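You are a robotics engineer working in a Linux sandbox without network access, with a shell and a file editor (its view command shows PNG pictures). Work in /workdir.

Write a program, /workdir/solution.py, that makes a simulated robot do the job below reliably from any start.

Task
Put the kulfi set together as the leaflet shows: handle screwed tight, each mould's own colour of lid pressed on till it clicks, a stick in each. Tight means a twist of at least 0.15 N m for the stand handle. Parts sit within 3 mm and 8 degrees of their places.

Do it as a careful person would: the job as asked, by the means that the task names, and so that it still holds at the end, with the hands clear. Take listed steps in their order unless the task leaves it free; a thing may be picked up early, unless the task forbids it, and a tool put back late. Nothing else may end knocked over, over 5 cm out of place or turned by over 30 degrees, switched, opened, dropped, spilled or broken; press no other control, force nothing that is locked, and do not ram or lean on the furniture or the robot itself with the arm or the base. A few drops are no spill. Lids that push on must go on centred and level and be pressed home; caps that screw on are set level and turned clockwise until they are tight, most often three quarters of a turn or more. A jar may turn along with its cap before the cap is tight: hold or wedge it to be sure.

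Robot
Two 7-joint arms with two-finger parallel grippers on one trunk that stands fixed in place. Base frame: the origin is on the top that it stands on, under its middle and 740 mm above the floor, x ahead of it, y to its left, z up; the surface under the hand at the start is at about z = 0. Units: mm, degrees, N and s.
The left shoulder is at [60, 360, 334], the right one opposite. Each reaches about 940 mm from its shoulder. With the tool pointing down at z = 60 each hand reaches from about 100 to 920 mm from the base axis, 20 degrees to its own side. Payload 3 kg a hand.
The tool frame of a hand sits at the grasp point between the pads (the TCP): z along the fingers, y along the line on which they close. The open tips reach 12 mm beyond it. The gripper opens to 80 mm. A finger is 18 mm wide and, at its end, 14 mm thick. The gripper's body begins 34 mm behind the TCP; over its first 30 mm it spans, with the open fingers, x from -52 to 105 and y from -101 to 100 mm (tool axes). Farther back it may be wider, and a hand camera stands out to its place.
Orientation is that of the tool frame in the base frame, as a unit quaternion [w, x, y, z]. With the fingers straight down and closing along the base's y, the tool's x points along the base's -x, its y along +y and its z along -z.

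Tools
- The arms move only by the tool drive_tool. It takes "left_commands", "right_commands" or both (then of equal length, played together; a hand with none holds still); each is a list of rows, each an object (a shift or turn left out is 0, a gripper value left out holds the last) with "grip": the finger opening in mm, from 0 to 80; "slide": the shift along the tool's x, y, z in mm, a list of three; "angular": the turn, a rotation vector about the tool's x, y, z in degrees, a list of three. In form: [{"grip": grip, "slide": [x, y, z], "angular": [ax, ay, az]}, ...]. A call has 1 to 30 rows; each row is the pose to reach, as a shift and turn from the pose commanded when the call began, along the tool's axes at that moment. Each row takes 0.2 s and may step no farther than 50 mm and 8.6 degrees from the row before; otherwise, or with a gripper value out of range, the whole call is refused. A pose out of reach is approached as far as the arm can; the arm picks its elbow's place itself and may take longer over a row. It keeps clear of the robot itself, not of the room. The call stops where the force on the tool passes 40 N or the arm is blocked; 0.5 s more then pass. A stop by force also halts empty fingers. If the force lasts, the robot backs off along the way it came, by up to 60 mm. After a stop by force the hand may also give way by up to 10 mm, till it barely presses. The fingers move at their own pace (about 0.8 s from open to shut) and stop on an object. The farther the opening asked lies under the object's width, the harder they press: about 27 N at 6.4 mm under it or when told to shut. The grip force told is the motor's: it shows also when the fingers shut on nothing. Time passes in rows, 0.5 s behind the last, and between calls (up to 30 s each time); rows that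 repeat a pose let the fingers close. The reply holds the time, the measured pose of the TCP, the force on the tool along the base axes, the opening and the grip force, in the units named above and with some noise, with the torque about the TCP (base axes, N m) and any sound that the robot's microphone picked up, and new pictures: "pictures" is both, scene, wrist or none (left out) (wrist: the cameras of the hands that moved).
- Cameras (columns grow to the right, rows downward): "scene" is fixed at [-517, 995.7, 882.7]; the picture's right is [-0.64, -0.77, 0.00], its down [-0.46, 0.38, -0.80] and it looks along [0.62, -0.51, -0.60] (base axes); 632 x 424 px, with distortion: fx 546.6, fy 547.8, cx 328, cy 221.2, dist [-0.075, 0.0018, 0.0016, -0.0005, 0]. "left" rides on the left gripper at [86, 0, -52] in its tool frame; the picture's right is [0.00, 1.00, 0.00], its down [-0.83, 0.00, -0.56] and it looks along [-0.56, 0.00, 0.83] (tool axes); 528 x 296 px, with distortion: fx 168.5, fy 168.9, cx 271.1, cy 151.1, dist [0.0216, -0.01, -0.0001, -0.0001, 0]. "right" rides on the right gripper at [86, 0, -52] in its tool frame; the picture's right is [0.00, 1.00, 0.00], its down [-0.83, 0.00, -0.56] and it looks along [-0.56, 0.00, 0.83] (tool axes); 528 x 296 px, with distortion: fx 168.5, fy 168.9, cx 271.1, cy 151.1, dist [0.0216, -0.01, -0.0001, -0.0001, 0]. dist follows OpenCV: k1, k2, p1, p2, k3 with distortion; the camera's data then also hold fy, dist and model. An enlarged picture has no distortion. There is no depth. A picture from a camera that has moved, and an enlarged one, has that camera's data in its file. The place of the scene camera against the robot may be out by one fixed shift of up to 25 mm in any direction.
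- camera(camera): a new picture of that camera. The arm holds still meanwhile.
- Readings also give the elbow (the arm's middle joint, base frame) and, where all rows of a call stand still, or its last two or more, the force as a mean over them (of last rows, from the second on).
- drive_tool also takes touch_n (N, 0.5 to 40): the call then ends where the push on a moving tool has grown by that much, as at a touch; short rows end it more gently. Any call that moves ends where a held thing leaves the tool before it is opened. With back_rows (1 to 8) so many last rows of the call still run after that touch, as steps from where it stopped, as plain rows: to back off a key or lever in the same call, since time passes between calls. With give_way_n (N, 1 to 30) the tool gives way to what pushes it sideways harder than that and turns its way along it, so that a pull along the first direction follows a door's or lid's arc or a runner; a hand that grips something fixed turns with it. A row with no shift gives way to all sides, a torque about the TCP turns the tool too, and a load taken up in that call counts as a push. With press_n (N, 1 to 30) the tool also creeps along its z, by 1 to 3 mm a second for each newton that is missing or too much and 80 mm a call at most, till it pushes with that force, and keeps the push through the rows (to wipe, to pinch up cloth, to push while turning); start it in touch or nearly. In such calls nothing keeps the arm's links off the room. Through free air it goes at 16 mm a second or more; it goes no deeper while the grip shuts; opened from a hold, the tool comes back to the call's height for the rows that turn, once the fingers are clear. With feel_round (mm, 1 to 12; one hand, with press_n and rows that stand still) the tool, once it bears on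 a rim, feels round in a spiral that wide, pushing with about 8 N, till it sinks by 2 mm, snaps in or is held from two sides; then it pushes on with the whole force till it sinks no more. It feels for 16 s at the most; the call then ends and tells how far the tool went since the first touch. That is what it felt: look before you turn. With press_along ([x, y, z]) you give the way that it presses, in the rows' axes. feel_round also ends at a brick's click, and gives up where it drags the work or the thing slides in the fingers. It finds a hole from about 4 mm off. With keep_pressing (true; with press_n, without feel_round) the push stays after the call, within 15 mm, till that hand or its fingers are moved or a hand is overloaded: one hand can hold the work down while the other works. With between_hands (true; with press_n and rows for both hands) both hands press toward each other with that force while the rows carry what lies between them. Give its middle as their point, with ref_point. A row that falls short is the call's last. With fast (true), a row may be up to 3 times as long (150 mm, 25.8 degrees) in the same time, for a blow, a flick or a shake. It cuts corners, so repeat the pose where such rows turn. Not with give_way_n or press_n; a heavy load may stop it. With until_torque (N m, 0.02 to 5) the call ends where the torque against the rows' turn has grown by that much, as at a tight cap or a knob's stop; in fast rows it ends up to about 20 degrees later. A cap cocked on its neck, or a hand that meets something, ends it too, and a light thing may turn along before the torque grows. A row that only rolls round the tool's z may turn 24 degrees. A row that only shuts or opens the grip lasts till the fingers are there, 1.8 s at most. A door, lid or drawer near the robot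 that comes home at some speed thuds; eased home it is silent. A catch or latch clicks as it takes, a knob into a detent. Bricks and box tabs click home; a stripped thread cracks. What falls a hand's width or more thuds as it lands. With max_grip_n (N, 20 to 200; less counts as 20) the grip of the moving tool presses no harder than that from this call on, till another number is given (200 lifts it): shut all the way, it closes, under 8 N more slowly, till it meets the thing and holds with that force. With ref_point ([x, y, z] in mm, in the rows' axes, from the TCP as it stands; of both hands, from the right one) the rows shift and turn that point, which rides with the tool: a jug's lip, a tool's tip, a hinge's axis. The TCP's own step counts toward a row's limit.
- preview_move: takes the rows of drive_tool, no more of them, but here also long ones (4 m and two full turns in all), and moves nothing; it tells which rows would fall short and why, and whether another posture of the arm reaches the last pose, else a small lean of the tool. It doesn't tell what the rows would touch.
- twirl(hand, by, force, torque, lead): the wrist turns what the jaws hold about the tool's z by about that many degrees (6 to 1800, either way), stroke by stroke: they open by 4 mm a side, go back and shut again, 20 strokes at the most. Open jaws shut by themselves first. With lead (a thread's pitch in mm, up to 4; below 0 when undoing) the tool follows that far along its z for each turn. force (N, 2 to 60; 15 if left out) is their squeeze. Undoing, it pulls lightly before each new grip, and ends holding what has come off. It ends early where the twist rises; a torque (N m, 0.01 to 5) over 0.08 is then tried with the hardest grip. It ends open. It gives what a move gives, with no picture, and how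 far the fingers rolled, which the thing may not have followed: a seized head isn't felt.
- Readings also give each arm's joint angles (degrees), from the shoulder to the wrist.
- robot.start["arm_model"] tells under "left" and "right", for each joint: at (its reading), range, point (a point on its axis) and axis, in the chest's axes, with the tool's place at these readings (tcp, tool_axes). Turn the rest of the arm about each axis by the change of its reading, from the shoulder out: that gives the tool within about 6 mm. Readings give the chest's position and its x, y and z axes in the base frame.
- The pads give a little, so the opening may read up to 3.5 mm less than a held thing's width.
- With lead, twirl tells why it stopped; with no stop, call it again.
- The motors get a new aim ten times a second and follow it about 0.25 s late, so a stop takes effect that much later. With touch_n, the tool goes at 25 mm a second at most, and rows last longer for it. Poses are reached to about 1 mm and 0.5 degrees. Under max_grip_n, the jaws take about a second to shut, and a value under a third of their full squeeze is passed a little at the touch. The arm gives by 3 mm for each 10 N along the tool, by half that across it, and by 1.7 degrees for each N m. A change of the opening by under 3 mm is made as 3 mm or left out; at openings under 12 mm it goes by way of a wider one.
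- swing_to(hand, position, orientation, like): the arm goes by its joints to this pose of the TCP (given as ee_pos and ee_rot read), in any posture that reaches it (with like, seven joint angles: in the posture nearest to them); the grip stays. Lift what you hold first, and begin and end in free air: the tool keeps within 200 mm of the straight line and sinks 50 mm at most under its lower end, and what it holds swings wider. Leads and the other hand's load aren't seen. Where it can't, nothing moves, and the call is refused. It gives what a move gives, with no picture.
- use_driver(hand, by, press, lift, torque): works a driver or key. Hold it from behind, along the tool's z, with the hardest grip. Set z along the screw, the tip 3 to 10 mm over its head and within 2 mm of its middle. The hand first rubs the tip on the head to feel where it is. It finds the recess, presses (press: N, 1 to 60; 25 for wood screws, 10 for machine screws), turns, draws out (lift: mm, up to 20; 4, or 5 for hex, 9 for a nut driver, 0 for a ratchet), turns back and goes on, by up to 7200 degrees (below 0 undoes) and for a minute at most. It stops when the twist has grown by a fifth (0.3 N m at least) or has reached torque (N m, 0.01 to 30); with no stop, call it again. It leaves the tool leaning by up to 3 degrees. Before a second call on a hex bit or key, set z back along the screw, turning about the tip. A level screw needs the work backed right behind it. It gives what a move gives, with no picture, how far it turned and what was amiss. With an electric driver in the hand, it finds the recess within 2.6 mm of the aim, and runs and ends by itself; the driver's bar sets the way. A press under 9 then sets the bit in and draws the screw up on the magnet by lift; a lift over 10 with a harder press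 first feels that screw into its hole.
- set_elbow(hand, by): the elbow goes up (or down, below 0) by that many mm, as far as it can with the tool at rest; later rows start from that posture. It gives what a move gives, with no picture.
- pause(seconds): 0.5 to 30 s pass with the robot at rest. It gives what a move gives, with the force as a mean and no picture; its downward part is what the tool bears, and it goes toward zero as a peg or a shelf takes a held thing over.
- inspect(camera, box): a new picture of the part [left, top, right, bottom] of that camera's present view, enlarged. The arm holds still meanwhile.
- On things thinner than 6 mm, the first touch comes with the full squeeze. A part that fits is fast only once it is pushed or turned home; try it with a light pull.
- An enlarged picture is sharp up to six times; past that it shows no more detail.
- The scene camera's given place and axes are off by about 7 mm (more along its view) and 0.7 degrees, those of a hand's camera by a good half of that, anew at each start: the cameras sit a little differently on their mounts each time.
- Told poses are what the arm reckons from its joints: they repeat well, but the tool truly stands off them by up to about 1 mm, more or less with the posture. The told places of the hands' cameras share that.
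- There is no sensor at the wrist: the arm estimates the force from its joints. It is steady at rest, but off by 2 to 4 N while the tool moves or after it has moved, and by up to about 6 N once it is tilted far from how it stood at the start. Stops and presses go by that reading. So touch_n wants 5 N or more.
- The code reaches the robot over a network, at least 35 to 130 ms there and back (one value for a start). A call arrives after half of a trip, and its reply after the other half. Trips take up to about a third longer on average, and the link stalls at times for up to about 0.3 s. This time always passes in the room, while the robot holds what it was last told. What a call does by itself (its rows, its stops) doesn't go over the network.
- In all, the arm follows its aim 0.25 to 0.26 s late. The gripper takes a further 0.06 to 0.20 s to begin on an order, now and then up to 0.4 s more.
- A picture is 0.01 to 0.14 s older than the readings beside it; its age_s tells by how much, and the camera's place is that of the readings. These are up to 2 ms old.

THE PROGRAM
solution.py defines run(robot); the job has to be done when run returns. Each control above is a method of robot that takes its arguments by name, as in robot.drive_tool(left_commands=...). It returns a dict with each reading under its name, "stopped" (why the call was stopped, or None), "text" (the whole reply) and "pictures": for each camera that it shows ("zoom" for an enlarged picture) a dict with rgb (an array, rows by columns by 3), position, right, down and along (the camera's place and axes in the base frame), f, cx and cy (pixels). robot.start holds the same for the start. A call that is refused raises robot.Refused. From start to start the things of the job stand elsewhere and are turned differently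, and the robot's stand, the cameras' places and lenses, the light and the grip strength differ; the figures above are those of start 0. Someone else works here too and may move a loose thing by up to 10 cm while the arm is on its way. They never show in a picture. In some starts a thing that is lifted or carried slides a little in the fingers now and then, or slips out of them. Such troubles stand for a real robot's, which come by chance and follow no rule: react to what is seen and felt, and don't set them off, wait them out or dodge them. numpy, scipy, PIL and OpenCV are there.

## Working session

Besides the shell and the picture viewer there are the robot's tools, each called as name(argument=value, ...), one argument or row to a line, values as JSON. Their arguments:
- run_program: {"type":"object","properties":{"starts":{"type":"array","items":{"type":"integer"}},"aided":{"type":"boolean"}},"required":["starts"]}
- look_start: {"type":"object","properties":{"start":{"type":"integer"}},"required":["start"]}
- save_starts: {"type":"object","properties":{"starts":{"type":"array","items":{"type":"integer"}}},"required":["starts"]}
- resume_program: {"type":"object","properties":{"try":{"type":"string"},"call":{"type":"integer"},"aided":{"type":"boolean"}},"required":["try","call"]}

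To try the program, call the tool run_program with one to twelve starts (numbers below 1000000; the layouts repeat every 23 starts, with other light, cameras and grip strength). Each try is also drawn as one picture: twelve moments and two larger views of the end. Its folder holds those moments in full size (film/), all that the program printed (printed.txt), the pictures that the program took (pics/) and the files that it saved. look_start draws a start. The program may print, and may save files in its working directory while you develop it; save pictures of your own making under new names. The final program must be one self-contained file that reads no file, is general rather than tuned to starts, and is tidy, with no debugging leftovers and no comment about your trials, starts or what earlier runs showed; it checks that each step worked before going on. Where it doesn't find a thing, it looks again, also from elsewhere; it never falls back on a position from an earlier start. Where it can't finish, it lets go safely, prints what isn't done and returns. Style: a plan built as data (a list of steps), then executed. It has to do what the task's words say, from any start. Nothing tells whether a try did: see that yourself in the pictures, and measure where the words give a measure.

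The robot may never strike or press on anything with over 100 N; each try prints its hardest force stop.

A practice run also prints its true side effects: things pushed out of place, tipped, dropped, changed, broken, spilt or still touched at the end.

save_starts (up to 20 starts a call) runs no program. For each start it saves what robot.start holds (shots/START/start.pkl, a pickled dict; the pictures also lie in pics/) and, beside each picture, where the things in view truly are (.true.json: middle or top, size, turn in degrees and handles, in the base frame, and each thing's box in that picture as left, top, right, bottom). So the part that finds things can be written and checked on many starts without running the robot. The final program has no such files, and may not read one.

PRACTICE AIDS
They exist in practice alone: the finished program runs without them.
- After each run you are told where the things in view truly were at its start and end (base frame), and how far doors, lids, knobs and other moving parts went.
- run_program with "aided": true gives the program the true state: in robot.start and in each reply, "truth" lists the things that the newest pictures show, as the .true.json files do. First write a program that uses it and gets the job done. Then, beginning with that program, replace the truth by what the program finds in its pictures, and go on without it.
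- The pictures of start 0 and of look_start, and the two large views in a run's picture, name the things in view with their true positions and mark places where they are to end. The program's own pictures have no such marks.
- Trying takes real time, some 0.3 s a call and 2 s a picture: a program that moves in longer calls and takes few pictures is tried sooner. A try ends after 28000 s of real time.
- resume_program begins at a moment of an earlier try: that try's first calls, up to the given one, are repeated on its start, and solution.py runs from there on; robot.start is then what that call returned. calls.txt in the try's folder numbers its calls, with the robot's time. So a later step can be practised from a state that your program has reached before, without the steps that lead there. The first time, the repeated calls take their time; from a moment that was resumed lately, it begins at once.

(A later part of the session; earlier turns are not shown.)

run_program(
  starts=[2,11],
  aided=true,
)

```text
start 2: the program ran to its end; ended at 2505 s after 1707 calls; force stops 0; side effects: none; picture: runs/025_start2/film.png
truly, at the start (base frame, mm): kulfi stand base middle [288.0, 269.0, 37.0], turned -131.0 degrees; mould holder middle [426.0, 115.0, 11.0], turned -128.0 degrees; kulfi mould middle [481.0, 323.0, 43.0], turned -101.0 degrees; bamboo stick middle [36.0, 169.0, 67.0], turned -167.0 degrees; kulfi mould middle [415.0, 455.0, 43.0], turned -158.0 degrees; bamboo stick middle [3.0, 162.0, 67.0], turned -167.0 degrees; kulfi mould middle [518.0, 468.0, 43.0], turned -151.0 degrees; bamboo stick middle [-30.0, 154.0, 67.0], turned -167.0 degrees; kulfi mould middle [611.0, 420.0, 43.0], turned -143.0 degrees; bamboo stick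 middle [-63.0, 146.0, 67.0], turned -167.0 degrees; kulfi mould middle [551.0, 386.0, 43.0], turned -159.0 degrees; bamboo stick middle [-96.0, 139.0, 67.0], turned -167.0 degrees; kulfi mould middle [670.0, 355.0, 43.0], turned -162.0 degrees; bamboo stick middle [-130.0, 131.0, 67.0], turned -167.0 degrees; stand handle middle [459.0, 514.0, 44.0], turned -102.0 degrees; mould lid middle [185.0, 176.0, 10.0], turned -135.0 degrees
truly, at the end (base frame, mm): kulfi stand base middle [393.0, 210.0, 37.0], turned -136.0 degrees; mould holder middle [394.0, 210.0, 55.0], turned -137.0 degrees; kulfi mould middle [434.0, 249.0, 49.0], turned -155.0 degrees; kulfi mould middle [379.0, 264.0, 49.0], turned 173.0 degrees; kulfi mould middle [339.0, 226.0, 49.0], turned 79.0 degrees; bamboo stick middle [434.0, 248.0, 73.0], turned 31.0 degrees; kulfi mould middle [353.0, 171.0, 49.0], turned 98.0 degrees; kulfi mould middle [407.0, 156.0, 49.0], turned -166.0 degrees; bamboo stick middle [407.0, 156.0, 73.0], turned -77.0 degrees; kulfi mould middle [447.0, 193.0, 49.0], turned -124.0 degrees; bamboo stick middle [353.0, 171.0, 73.0], turned -116.0 degrees; stand handle middle [393.0, 210.0, 110.0], turned -119.0 degrees; mould lid middle [353.0, 171.0, 91.0], turned -144.0 degrees; mould lid middle [379.0, 264.0, 91.0], turned -60.0 degrees; mould lid middle [339.0, 226.0, 91.0], turned 129.0 degrees; mould lid middle [434.0, 249.0, 91.0], turned -159.0 degrees
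stand a pink mould in seat 1: the stand is not where it was
stand a pink mould in seat 1: dropped
stand a green mould in seat 2: dropped
stand a pink mould in seat 4: dropped
stand a yellow mould in seat 6: there is no way there
press a green lid on mould 2: dropped
press a yellow lid on mould 3: dropped
press a pink lid on mould 4: dropped
press a green lid on mould 5: dropped
put a stick in lid 1: dropped
put a stick in lid 3: dropped
put a stick in lid 3: the stick does not go into its place
put a stick in lid 3: the stick is not where it was
put a stick in lid 5: the fingers met something over the stick
put a stick in lid 5: the arm could not look round
put a stick in lid 5: the fingers missed the stick
put a stick in lid 5: the fingers missed the stick
put a stick in lid 5: the fingers met something over the stick
put a stick in lid 5: there is no way there
put a stick in lid 5: the stick is not where it was
put a stick in lid 5: there is no way there
there is no way there
Not done: put a stick in lid 5; put a stick in lid 6; take the hand clear

start 11: the program ran to its end; ended at 1340 s after 880 calls; force stops 0; side effects: none; picture: runs/025_start11/film.png
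truly, at the start (base frame, mm): kulfi stand base middle [356.0, 348.0, 37.0], turned -126.0 degrees; mould holder middle [459.0, 152.0, 11.0], turned -120.0 degrees; kulfi mould middle [412.0, 576.0, 43.0], turned -144.0 degrees; bamboo stick middle [112.0, 219.0, 67.0], turned -147.0 degrees; kulfi mould middle [460.0, 508.0, 43.0], turned -120.0 degrees; bamboo stick middle [84.0, 201.0, 67.0], turned -147.0 degrees; kulfi mould middle [564.0, 529.0, 43.0], turned -129.0 degrees; bamboo stick middle [55.0, 182.0, 67.0], turned -147.0 degrees; kulfi mould middle [710.0, 392.0, 43.0], turned -138.0 degrees; bamboo stick middle [26.0, 164.0, 67.0], turned -147.0 degrees; kulfi mould middle [618.0, 616.0, 43.0], turned -107.0 degrees; bamboo stick middle [-2.0, 146.0, 67.0], turned -147.0 degrees; kulfi mould middle [649.0, 465.0, 43.0], turned -102.0 degrees; bamboo stick middle [-31.0, 127.0, 67.0], turned -147.0 degrees; stand handle middle [490.0, 568.0, 44.0], turned -154.0 degrees; mould lid middle [215.0, 226.0, 10.0], turned -148.0 degrees
truly, at the end (base frame, mm): kulfi stand base middle [447.0, 338.0, 37.0], turned -125.0 degrees; mould holder middle [447.0, 337.0, 55.0], turned -66.0 degrees; kulfi mould middle [479.0, 383.0, 49.0], turned 126.0 degrees; bamboo stick middle [112.0, 219.0, 67.0], turned -147.0 degrees; kulfi mould middle [423.0, 388.0, 49.0], turned -140.0 degrees; bamboo stick middle [84.0, 201.0, 67.0], turned -147.0 degrees; kulfi mould middle [391.0, 343.0, 49.0], turned 149.0 degrees; bamboo stick middle [55.0, 182.0, 67.0], turned -147.0 degrees; kulfi mould middle [413.0, 293.0, 49.0], turned -120.0 degrees; bamboo stick middle [26.0, 164.0, 67.0], turned -147.0 degrees; kulfi mould middle [469.0, 286.0, 49.0], turned -137.0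 degrees; bamboo stick middle [-2.0, 146.0, 67.0], turned -147.0 degrees; kulfi mould middle [502.0, 331.0, 49.0], turned -66.0 degrees; bamboo stick middle [-31.0, 127.0, 67.0], turned -147.0 degrees; stand handle middle [447.0, 338.0, 110.0], turned -155.0 degrees; mould lid middle [413.0, 293.0, 91.0], turned 157.0 degrees
stand a yellow mould in seat 6: dropped
press a pink lid on mould 4: dropped
press a pink lid on mould 4: the arm stopped: stopped in row 9 (left hand): the held thing left the tool; the commanded pose is now the measured one
press a green lid on mould 5: dropped
put a stick in lid 1: the arm stopped: fell short
put a stick in lid 1: the arm stopped: fell short
put a stick in lid 1: the arm stopped: fell short
put a stick in lid 1: the arm stopped: fell short
put a stick in lid 1: the arm stopped: fell short
put a stick in lid 1: the arm stopped: fell short
put a stick in lid 1: the arm stopped: fell short
put a stick in lid 1: the arm stopped: fell short
Not done: put a stick in lid 1; put a stick in lid 2; put a stick in lid 3; put a stick in lid 4; put a stick in lid 5; put a stick in lid 6; take the hand clea
```

```bash
cd /workdir; grep -n "STEP" runs/025_start11/log.txt | grep "stick" | head -2; t=$(grep "STEP.*stick in lid 1" runs/025_start11/log.txt | head -1 | cut -d' ' -f1); awk -v a=$t '$1>=a && $1<a+75' runs/025_start11/log.txt | tr -s ' ' | cut -c1-250 | head -20; echo; grep -n "preview" runs/025_start2/log.txt | wc -l; t=$(grep "STEP.*stick in lid 3" runs/025_start2/log.txt | head -1 | cut -d' ' -f1); awk -v a=$t '$1>=a' runs/025_start2/log.txt | grep -v "320 .*cost 0.0" | grep -v "preview" | tr -s ' ' | sed 's/ rise 0.0//; s/\. / /g' | cut -c1-170 | head -100
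```

```text
369:1062 STEP #678 put a stick in lid 1 cpu 74
381:1104 STEP #708 put a stick in lid 1 cpu 77
1062 STEP #678 put a stick in lid 1 cpu 74
1062 preview left hand would fall short: row 12, 13, 14, 15, 16, 17, 18, 19, 20, 21 (row 12: the arm would meet the robot's body; short by 16.0 mm and 1.0 degrees; another posture of the arm reaches the last pose)
1069 PRINT put a stick in lid 1: the arm stopped: fell short
1077 go [-62 340 320 -70 0 20] cost 0.0 rise 0.0 q=[ 15 -49 50 150 17 71 -86] e581
1084 go [-62 340 320 0 0 35] cost 0.0 rise 0.0 q=[ 48 -13 13 132 2 95 -2] e660
1086 go [-40 400 320 0 0 15] cost 0.0 rise 0.0 q=[ 37 -16 3 135 1 76 -1] e661
1090 go [ 5 340 320 0 0 38] cost 0.0 rise 0.0 q=[ 13 -11 -18 131 -2 98 2] e659
1092 go [ 30 400 320 0 0 15] cost 0.0 rise 0.0 q=[ 3 -18 -31 135 -8 76 8] e656
1095 go [ 70 340 320 0 0 35] cost 0.0 rise 0.0 q=[-16 -20 -50 132 -9 96 12] e649
1098 check_stock 6 missing {} l-(653,-29) bw(39,177) bw(447,338)
1104 go [ -3 383 159 0 0 0] cost 5.1 rise 0.0 q=[-27 -10 32 159 11 30 -8] e657
1104 fit104 #708 holder q=0.64 d=[ 0.2 -0.1 -0.3] [ 0. -0. -0.] | err [-0.2 0.8 0.1] tilt 0/0 yaw -0.7
1104 STEP #708 put a stick in lid 1 cpu 77
1104 preview left hand would fall short: row 13, 14, 15, 16 (row 13: the arm would meet the robot's body; short by 50.0 mm and 9.0 degrees; another posture of the arm reaches the last pose)
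1111 PRINT put a stick in lid 1: the arm stopped: fell short
1118 go [-62 340 320 -70 0 20] cost 0.0 rise 0.0 q=[ 36 -37 32 151 0 69 -70] e629
1122 go [-62 340 320 0 0 35] cost 0.0 rise 0.0 q=[ 16 -17 43 132 7 96 -9] e654
1124 go [-40 400 320 0 0 15] cost 0.0 rise 0.0 q=[ 5 -19 33 135 9 76 -8] e655
1128 go [ 5 340 320 0 0 38] cost 0.0 rise 0.0 q=[-17 -11 11 131 1 98 -2] e660
1130 go [ 30 400 320 0 0 15] cost 0.0 rise 0.0 q=[-28 -16 -2 135 0 76 0] e661

101
1626 fit166 #1062 stick q=0.66 d=[-0.3 0.4 -0.1] [ 0.2 -0.1 0 ] | err [-0 -0.4 0.8] tilt 0/0
1626 STEP #1062 put a stick in lid 3 cpu 128
1635 go [-121 245 108 -23 0 18] cost 191.0 q=[123 -28 1 171 -7 53 -15] e652
1636 fit167 #1071 stick q=0.83 d=[-1 -4 -0.] [-0 -0 -0.] | err [-2.6 -0.5 -0.5] tilt 0/0
1643 descend -1.3
1645 take_hold stick [-66 145 66] lean 0 gap 5.4 moves 0
1649 DROP stick [-65 146 137] lean 0
1650 PRINT put a stick in lid 3: dropped
1676 check_stock 11 missing {('stick', 'wood'): 1} l-(656,-5) bw(-48,153) bw(394,209)
1685 go [-25 408 209 31 0 0] cost 0.5 q=[ 4 -13 22 153 8 40 26] e659
1688 go [-23 406 209 -21 0 0] cost 0.1 q=[ 9 -13 14 153 5 40 -24] e660
1690 go [-22 411 209 -52 0 0] cost 0.5 q=[ 12 -12 10 152 3 40 -54] e660
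1694 go [ -22 430 209 -127 0 0] cost 1.5 q=[ 20 -9 2 149 0 40 -127] e659
1694 fit168 #1114 stick q=0.07 d=[-2.1 1.3 -2.8] [-1.2 -2.1 -0 ] 
1694 fit169 #1114 stick q=0.10 d=[-0.6 -1.9 2.3] [-1.9 1 0 ] 
1694 identify5 stick [447 193 74] lean 0 4 views -> None
1707 go [-117 258 201 47 0 15] cost 8.3 q=[ 60 -56 57 167 51 78 1] e550
1713 go [-122 263 201 -18 0 15] cost 1.4 q=[ 83 -43 48 167 28 64 -39] e604
1716 go [-129 282 192 -42 0 30] cost 2.9 q=[ 81 -34 62 159 12 64 -46] e619
1716 fit170 #1125 stick q=0.26 d=[ 1.5 -2 -1.6] [ 1.7 -2 0 ] | err [ 2.3 3.8 -2.1] tilt 3/3
1716 fit171 #1125 stick q=0.28 d=[-1.8 1.3 -2 ] [ 1.1 0.8 -0 ] 
1716 fit172 #1125 stick q=0.22 d=[-1.4 0.5 -2 ] [-1.1 -1.3 -0 ] 
1716 fit173 #1125 stick q=0.38 d=[-1.7 0.1 -4.2] [0.3 2.7 0 ] | err [ 1.6 -12.2 3.3] tilt 3/11
1716 fit174 #1125 stick q=0.18 d=[ 0.8 -1.8 1.3] [ 0.8 -0.5 0 ] 
1716 identify6 stick [-65 149 66] lean 0 3 views -> stick [-63 132 70] lean 11
1723 go [-23 366 163 -91 0 0] cost 6.0 q=[ 42 -13 -20 162 -9 30 -85] e659
1723 fit175 #1132 holder q=0.74 d=[-0.2 -0.2 0 ] [-0 0 0.] | err [-0.6 -0 0.9] tilt 0/0 yaw -0.2
1723 STEP #1132 put a stick in lid 3 cpu 141
1729 go [-120 254 111 -9 9 22] cost 9.9 q=[ 76 -37 58 166 23 61 -21] e612
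1732 fit176 #1136 stick q=0.36 d=[-0.4 0.5 -0 ] [ 0 0 -1.8] | err [ 1.2 -11.7 3.3] tilt 3/11
1738 descend -1.2
1741 take_hold stick [-64 132 70] lean 11 gap 5.5 moves 0
1752 go [-23 422 116 -13 -1 27] cost 4.0 rise 17.9 q=[ 23 1 2 129 -4 77 -9] e649
1752 fit177 #1145 stick q=0.48 d=[-0.1 0.5 -3.5] [ 0.3 -0.3 -0 ] | err [ 4.4 -3.8 -1.4] tilt 3/0
1752 fit178 #1146 yellow lid q=0.86 d=[-0.1 -0 -0 ] [-0 0 -0.] 
1757 #1149 stop row 11: [] z 201.0 F [-0.2, 0.5, 1.4] gap 5.4
1757 descend 81.4
1762 go [-23 422 120 -13 -1 27] cost 3.9 rise 14.5 q=[ 23 1 2 128 -4 78 -9] e649
1762 fit179 #1154 stick q=0.45 d=[0.3 0.4 0.3] [-0.4 0.1 -0 ] | err [ 4.7 -3.8 -1.3] tilt 4/1
1762 fit180 #1155 yellow lid q=0.82 d=[0.1 0.1 0 ] [-0 0 0.] 
1768 #1158 stop row 11: [] z 201.0 F [0.3, -0.3, 1.3] gap 5.4
1768 descend 81.7
1773 go [-23 422 119 -12 -1 27] cost 3.8 rise 14.7 q=[ 23 1 3 129 -4 77 -9] e649
1773 fit181 #1163 stick q=0.48 d=[-0.9 0.4 -4.4] [-0.1 0.6 -0 ] | err [ 4.3 -3.9 -5.6] tilt 4/0
1773 fit182 #1164 yellow lid q=0.91 d=[ 0.2 0 -0 ] [-0 -0 0.] 
1779 #1167 stop row 11: [] z 207.3 F [-1.6, -0.1, 1.6] gap 5.4
1779 descend 83.5
1784 go [-23 423 124 -12 0 26] cost 3.3 rise 10.2 q=[ 22 0 3 129 -4 77 -8] e650
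1784 fit183 #1172 stick q=0.51 d=[-0.6 0.2 6.8] [-0.3 0.5 -0 ] | err [ 3.5 -2.9 1.7] tilt 4/1
1784 fit184 #1173 yellow lid q=0.88 d=[ 0 -0.1 0 ] [ 0 0 -0.] 
1790 #1176 stop row 11: [] z 201.3 F [0.5, 0.0, 0.6] gap 5.4
1790 descend 84.3
1795 go [-24 424 117 -12 0 26] cost 3.7 rise 16.9 q=[ 22 0 3 130 -4 76 -8] e649
1795 fit185 #1181 stick q=0.42 d=[-0.7 0.1 -3.9] [-0 0 -0.] | err [ 3 -2.9 -2.5] tilt 5/0
1795 fit186 #1182 yellow lid q=0.84 d=[ 0.1 -0.1 0 ] [ 0 0 -0.] 
1801 #1185 stop row 11: [] z 206.0 F [-1.9, -0.6, -0.3] gap 5.4
1801 descend 85.1
1806 go [-24 424 121 -12 0 26] cost 3.4 rise 13.0 q=[ 22 0 4 129 -4 76 -8] e650
1806 fit187 #1190 stick q=0.53 d=[ 0 -0.1 5 ] [0 0.3 0 ] | err [ 3.1 -3.3 2 ] tilt 5/0
1806 fit188 #1191 yellow lid q=0.85 d=[-0.1 -0.4 -0 ] [-0 0 -0.] 
1812 #1194 stop row 11: [] z 200.9 F [-0.2, -0.5, 0.2] gap 5.4
1812 descend 85.0
1813 PRINT put a stick in lid 3: the stick does not go into its place
1815 fit189 #1198 stick q=0.42 d=[ 0 -0.1 -5.2] [-0.1 -0.3 0 ] | err [ 3.6 -3.5 -2.7] tilt 5/0
1820 go [ -1 399 110 -12 0 26] cost 2.2 q=[ 10 8 -6 138 -4 60 -7] e636
1826 #1203 stop row 18: [] z 106.8 F [0.5, 0.1, 1.8] gap 5.4
1826 descend -3.0
1828 set_down stick [456 351 62] lean 0
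1852 check_stock 12 missing {} l-(656,-5) bw(-39,135) bw(393,209)
1859 go [-24 360 163 0 0 0] cost 5.3 rise 3.2 q=[ 22 -14 3 163 2 31 -1] e661
1859 fit190 #1229 holder q=0.68 d=[0.1 0.3 0.1] [-0 -0 -0.] | err [-0.4 0.3 0.9] tilt 0/0 yaw -0.2
1859 STEP #1229 put a stick in lid 3 cpu 148
1863 go [ -4 406 104 -9 0 0] cost 2.6 q=[ 11 -6 -7 155 -2 31 -8] e657
1865 fit191 #1233 stick q=0.17 d=[0.8 7 0 ] [ 0 -0 -0.] 
1865 PRINT put a stick in lid 3: the stick is not where it was
1889 check_stock 13 missing {('stick', 'wood'): 1} l-(656,-5) bw(-39,135) bw(394,209)
1897 go [ -4 448 141 31 0 0] cost 0.5 q=[ 7 4 -3 148 0 29 31] e644
1900 go [ -3 446 141 0 0 0] cost 0.1 q=[ 5 3 -2 148 0 29 0] e645
1903 go [ -2 451 141 -52 0 0] cost 0.5 q=[ 2 4 0 147 0 29 -52] e643
1907 go [ -2 471 141 -127 0 0] cost 1.5 q=[ -4 7 5 143 -1 30 -126] e638
1907 fit192 #1266 stick q=0.69 d=[-0.8 -2.3 0.2] [ 0 0.1 -0 ] | err [ 0.6 -0.2 2 ] tilt 90/90
1907 fit193 #1266 stick q=0.70 d=[-1.3 0.9 0 ] [-0.2 -0.6 -0 ] | err [ 0.7 -0.2 2 ] tilt 90/90
1907 identify7 stick [521 334 6] lean 90 4 views -> stick [522 336 3] lean 90
1913 go [-24 360 163 0 0 0] cost 5.3 rise 3.2 q=[ 5 -15 21 163 10 31 -7] e659
1913 fit194 #1269 holder q=0.67 d=[-0.2 0 0 ] [-0 -0 -0.] | err [-0.6 0.3 0.9] tilt 0/0 yaw -0.2
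1913 STEP #1269 put a stick in lid 3 cpu 157
1919 go [ -4 503 3 -10 0 36] cost 15.0 rise 12.7 q=[ -4 37 10 106 -11 74 -1] e537
1921 fit195 #1274 stick q=0.81 d=[0.1 0.5 0.5] [-0 -0 0.1] | err [0.7 0.2 0.5] tilt 90/90
1925 descend -0.4
1928 take_hold stick [522 336 3] lean 90 gap 4.8 moves 0
1938 go [-22 423 116 -99 0 -54] cost 7.2 rise 17.7 q=[ -60 4 63 136 44 77 -140] e647
1938 fit196 #1283 stick q=0.18 d=[-0.5 0 1.1] [0.1 0.1 0 ] | err [ 0.1 -0.4 1.2] tilt 1/0
1938 fit197 #1284 yellow lid q=0.81 d=[ 0.3 -0.2 -0.5] [ 0.2 -0.1 -0 ] 
1948 descend 17.7
1951 fit198 #1291 stick q=0.50 d=[-0.2 1.3 -1.5] [ 4.8 -2.8 -0 ] | err [ 1.7 2.1 -1.1] tilt 0/6
1951 STEP #1291 put a stick in lid 4 cpu 159
1963 go [-110 236 108 -82 0 54] cost 194.8 q=[ 76 -41 78 170 -3 57 -54] e583
1964 fit199 #1300 stick q=0.44 d=[-0 -2.9 -0 ] [ 0 0 -0.] | err [-2.4 0.7 -0.5] tilt 0/0
1970 descend -0.7
1973 take_hold stick [-22 136 66] lean 0 gap 5.0 moves 0
```

```bash
cd /workdir && ls && wc -l src/*.py && cat src/a_geometry.py
```

```text
__pycache__
dev
old
pics
runs
shots
solution.py
src
start0
v
   304 src/a_geometry.py
  1687 src/all.py
   353 src/b_vision.py
   260 src/c_arm.py
   770 src/d_job.py
  3374 total
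"""Put the kulfi set together as its leaflet shows.

The left arm does the work and its camera does the looking; the right arm is lifted out of the way.
Things are found by colour in wide pictures, then measured by fitting their edges in enlarged ones.
Lengths are in mm, angles in degrees, forces in N; a pose is a 4 x 4 matrix in the base frame.
"""
import contextlib
import functools
import itertools
from collections import Counter, namedtuple

import cv2
import numpy as np
from numpy.linalg import inv, norm
from scipy.ndimage import gaussian_filter1d
from scipy.optimize import least_squares
from scipy.spatial import ConvexHull
from scipy.spatial.transform import Rotation


class Trouble(Exception):
    """A step did not work out; the robot looks round and tries again."""


class NoWay(Trouble):
    """The arm cannot get to where it is wanted, and has not moved."""


# ---------------------------------------------------------------------------------------- poses

AHEAD, LEFT, UP = np.eye(3)


def pose(position=(0, 0, 0), turn=(0, 0, 0)):
    """One pose, or a stack of poses if the arguments are stacks; the helpers below take either."""
    position, turn = np.broadcast_arrays(position, turn)
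    T = np.zeros(position.shape[:-1] + (4, 4))
    T[..., :3, :3] = Rotation.from_rotvec(turn.astype(float), degrees=True).as_matrix()
    T[..., :3, 3], T[..., 3, 3] = position, 1
    return T


def spin(angle, axis=UP):
    return pose(turn=np.multiply.outer(angle, axis))


def raised(T, height):
    return pose(np.multiply.outer(height, UP)) @ T


def moved(T, points):
    return points @ T[..., :3, :3].swapaxes(-1, -2) + (T[:3, 3] if T.ndim == 2 else T[:, None, :3, 3])


def unit(v):
    return v / (norm(v, axis=-1, keepdims=True) + 1e-9)


def direction(angle):
    a = np.radians(angle)
    return np.stack([np.cos(a), np.sin(a), 0 * a], -1)


def bearing(v):
    return np.degrees(np.arctan2(v[..., 1], v[..., 0]))


def wrapped(angle, middle=0.0, period=360.0):
    return (angle - middle + period / 2) % period + middle - period / 2


def lean(T):
    """The angle between the pose's z axis and the vertical."""
    return np.degrees(np.arccos(np.clip(T[2, 2], -1, 1)))


def upright(T):
    """The pose at the same place and heading, with its z axis straight up."""
    return pose(T[:3, 3], (0, 0, bearing(T[:3, 0])))


def ramp(x, low, high):
    return np.clip((x - low) / (high - low), 0, 1)


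def disc(radius):
    return cv2.getStructuringElement(cv2.MORPH_ELLIPSE, (2 * int(radius) + 1,) * 2)


# --------------------------------------------------------------------------------------- shapes

def ring(radius, z, centre=(0, 0, 0), start=0, span=360):
    """Points on a level arc, and the arc's direction at each."""
    count = int(np.clip(radius * span / 130, 20, 72))
    angles = start + span * (np.arange(count) + 0.5) / count
    return np.add(centre, (0, 0, z)) + radius * direction(angles), direction(angles + 90)


class Shape:
    """A solid in its own frame: `distance` is below zero inside, `bounds` are two opposite corners."""

    def outward(self, points):
        return unit(np.stack([self.distance(points + e) - self.distance(points - e) for e in 0.01 * np.eye(3)], -1))

    def surface(self, spacing, margin=0.0):
        """Points about `spacing` apart and `margin` outside the solid, in no order."""
        axes = [np.arange(low - margin - 0.47 * spacing, high + margin + spacing, spacing)
                for low, high in self.bounds.T]
        points = np.stack(np.meshgrid(*axes), -1).reshape(-1, 3)
        points = points[abs(self.distance(points) - margin - spacing / 3) < 0.57 * spacing]
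        for _ in range(3):
            points = points - (self.distance(points) - margin)[:, None] * self.outward(points)
        return np.random.default_rng(0).permutation(points)

    def skin(self):
        return self.surface(3)


class Prism(Shape):
    """A convex outline in the x-z plane, drawn out from y0 to y1."""

    def __init__(self, outline, y0, y1):
        self.corners = np.array([(x, y, z) for x, z in outline for y in (y0, y1)], float)
        self.planes = np.unique(ConvexHull(self.corners).equations.round(6), axis=0)
        self.bounds = np.array([self.corners.min(0), self.corners.max(0)])

    def distance(self, points):
        return (points @ self.planes[:, :3].T + self.planes[:, 3]).max(-1)


def box(x0, x1, y0, y1, z0, z1):
    return Prism([(x0, z0), (x1, z0), (x1, z1), (x0, z1)], y0, y1)


class Lathe(Shape):
    """A round solid from its (radius, z) profile, with the rings and walls that show as edges."""

    def __init__(self, profile, rings=(), walls=()):
        self.radii, self.heights = np.array(profile, float).T
        self.section = np.array([(0, profile[0][1]), *profile, (0, profile[-1][1])], float)
        self.radius, self.height = self.radii.max(), self.heights[-1]
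        self.bounds = np.array([(-self.radius, -self.radius, 0), (self.radius, self.radius, self.height)])
        self.rings, self.walls = list(rings), [(profile[k], profile[k + 1]) for k in walls]

    def distance(self, points):
        r, z = np.hypot(points[..., 0], points[..., 1]), points[..., 2]
        gap = np.inf
        for (r0, z0), (dr, dz) in zip(self.section, np.diff(self.section, axis=0)):
            t = np.clip(((r - r0) * dr + (z - z0) * dz) / (dr * dr + dz * dz), 0, 1)
            gap = np.minimum(gap, np.hypot(r - r0 - t * dr, z - z0 - t * dz))
        return np.where(r < np.interp(z, self.heights, self.radii, left=0, right=0), -gap, gap)

    def stances(self):
        """How it can rest over the origin: upright, on its side with its top towards x, and upside down."""
        slope = np.degrees(np.arctan2(self.radius - self.radii[0], self.heights[self.radii.argmax()]))
        return [pose(), pose((-self.height / 2, 0, self.radii[0]), (0, 90 - slope, 0)),
                pose(self.height * UP, (0, 180, 0))]

    def edges(self, eye):
        """Edge points and edge directions for a camera at `eye`."""
        lines = list(self.rings)
        for (r0, z0), (r1, z1) in self.walls:
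            grazing = (r0 + (r1 - r0) / (z1 - z0) * (eye[2] - z0)) / np.hypot(eye[0], eye[1])
            if abs(grazing) < 0.9:
                t = np.linspace(0.08, 0.92, int(np.clip((z1 - z0) / 4, 3, 20)))[:, None]
                for side in (-1, 1):
                    out = direction(bearing(eye) + side * np.degrees(np.arccos(grazing)))
                    a, b = r0 * out + (0, 0, z0), r1 * out + (0, 0, z1)
                    lines.append((a + t * (b - a), unit(b - a) + 0 * t))
        return [np.concatenate(column) for column in zip(*lines)]


SEATS = [56 * direction(60.0 * k) for k in range(6)]


class Holder(Lathe):
    """A hub on a plate of six rings."""

    def __init__(self):
        rings = [ring(14, 22)]
        for k, seat in enumerate(SEATS):
            rings += [ring(17.15, 4, seat), ring(30.1, 4, seat, 60 * k - 85, 170)]
        super().__init__([(14, 0), (14, 22)], rings)
        self.radius = 86.1
        self.bounds[:, :2] = [[-self.radius], [self.radius]]

    def distance(self, points):
        x, y, z = np.moveaxis(points, -1, 0)
        to_seat = np.min([np.hypot(x - seat[0], y - seat[1]) for seat in SEATS], 0)
        in_plan = np.maximum(np.minimum(to_seat - 30.1, np.hypot(x, y) - 45), 17.15 - to_seat)
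        return np.minimum(np.maximum(in_plan, abs(z - 2) - 2), super().distance(points))


SHAPES = {
    'base': Lathe([(77.8, 0), (77.8, 4.7), (10.5, 4.7), (10.5, 44), (7.5, 44), (7.5, 60), (3, 65), (3, 74)],
                  [ring(77.8, 4.7, start=a, span=120) for a in (0, 120, 240)]
                  + [ring(15, 10.5, seat) for seat in SEATS]),
    'holder': Holder(),
    'handle': Lathe([(13.5, 0), (13.5, 11), (6.1, 17), (6.1, 67), (15, 72.5), (15, 86), (13.3, 88)],
                    [ring(13.5, 0.1), ring(13.5, 11), ring(15, 72.5), ring(14.6, 87)], [0, 2, 4]),
    'mould': Lathe([(13.4, 0), (19, 85)], [ring(13.4, 0), ring(19, 85), ring(17.2, 85)], [0]),
    'lid': Lathe([(21.9, 0), (21.9, 13), (6.8, 13), (6.8, 19.2)],
                 [ring(21.9, 0), ring(19.4, 0), ring(21.9, 13), ring(6.8, 19.2), ring(5.1, 19.2)], [0]),
    'stick': Lathe([(3, 0), (3, 125)], [ring(2.3, 0), ring(3, 0.9), ring(3, 124.1), ring(2.3, 125)], [0]),
    'block': box(-107, 107, -25, 25, 0, 39),
    'leaflet': Prism([(0, 0), (143, 280), (260, 280), (260, 0)], -220, 220),
    'leaflet foot': box(0, 40, -208, 208, 0, 10),
    'arm foot': Lathe([(95, 0), (95, 125), (70, 150), (70, 330)]),
    'arm heel': Prism([(-155, 0), (-155, 70), (-70, 130), (-30, 130), (-30, 0)], -85, 85),
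    'pole': Lathe([(50, 0), (50, 42), (45, 58), (22, 60), (22, 84), (16, 104), (16, 700)]),
    'pole bar': box(-60, 71, -26, 26, 84, 104),
    'pole socket': box(-117, -50, -32, 32, 84, 122),
}
BLOCK_HOLES = [pose((34 * (k - 2.5), 0, 4)) for k in range(6)]


class Thing:
    def __init__(self, kind, T, colour=None):
        self.kind, self.T, self.colour, self.shape = kind, T, colour, SHAPES[kind]
        self.stray = False  # whether it has left the place where it was laid out

    def __str__(self):
        return f'{self.colour} {self.kind}' if self.kind in ('mould', 'lid') else self.kind

    @property
    def place(self):
        return self.T[:3, 3]

    @property
    def middle(self):
        return moved(self.T, self.shape.bounds.mean(0))

    @property
    def top(self):
        return moved(self.T, self.shape.height * UP)

    @property
    def heading(self):
        """The bearing of its x axis or, if it lies on its side, of its top end."""
        return bearing(self.T[:3, 2 if 45 < lean(self.T) < 135 else 0])

    @property
    def stands(self):
        """Whether it is upright on the table or in the block."""
        return lean(self.T) < 6 and self.place[2] < 7

    @property
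    def skin(self):
        return moved(self.T, self.shape.skin)

    def resembles(self, other):
        return (self.kind, self.colour) == (other.kind, other.colour) and norm(self.middle - other.middle) < 15

    def distance(self, points):
        return self.shape.distance(moved(inv(self.T), points))

    def edges(self, eye):
        points, tangents = self.shape.edges(moved(inv(self.T), eye))
        return moved(self.T, points), tangents @ self.T[:3, :3].T


SHOULDER = np.array([60.0, 360.0, 334.0])
FIXTURES = [Thing(kind, pose((60, y, 0))) for kind in ('arm foot', 'arm heel') for y in (360, -360)]
FIXTURES += [Thing(kind, pose()) for kind in ('pole', 'pole bar', 'pole socket')]
PALM = [Prism([(-17, -34), (17, -34), (22, -60), (30, -90), (30, -110), (-30, -110), (-30, -90), (-22, -60)],
              -101, 101),
        box(-52, -28, -15, 15, -82, -42), box(-50, 50, -50, 50, -265, -110)]
CAMERA = Prism([(70, -55), (88, -43), (107, -70), (88, -95), (30, -105), (30, -88)], -15, 15)
EYE = np.array([86.0, 0.0, -52.0])


@functools.lru_cache(None)
def fingers(gap):
    """The two fingers in the tool's frame."""
    return [box(-9, 9, side * gap / 2, side * (gap / 2 + thick), top, bottom)
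            for side in (-1, 1) for thick, top, bottom in ((14.5, -9, 11.5), (20, -17, -9), (26, -34, -17))]


@functools.lru_cache(None)
def hand_skin(gap):
    """Points on the fingers and a little outside the rest of the hand, in the tool's frame."""
    body = [solid.surface(spacing, 3) for solid, spacing in zip(PALM + [CAMERA], (6, 6, 16, 6))]
    return np.concatenate([finger.surface(5) for finger in fingers(gap)] + body)


def distance_to(solids, points):
    return functools.reduce(np.minimum, (solid.distance(points) for solid in solids), np.inf)


def overlaps(thing, others):
    return np.min(distance_to(others, thing.skin[:300])) < -5 or any(map(thing.resembles, others))


def rest_on_table(thing):
    """If the thing is seen very nearly in one of its stances on the table, take it to be exactly so."""
    for stance in thing.shape.stances:
        turned = Thing(thing.kind, spin(thing.heading - Thing(thing.kind, stance).heading) @ stance)
        shift = thing.middle - turned.middle
        if abs(lean(stance) - lean(thing.T)) < 230 / max(thing.shape.height, 30) and abs(shift[2]) < 2.5:
            thing.T = pose(shift * (1, 1, 0)) @ turned.T
```

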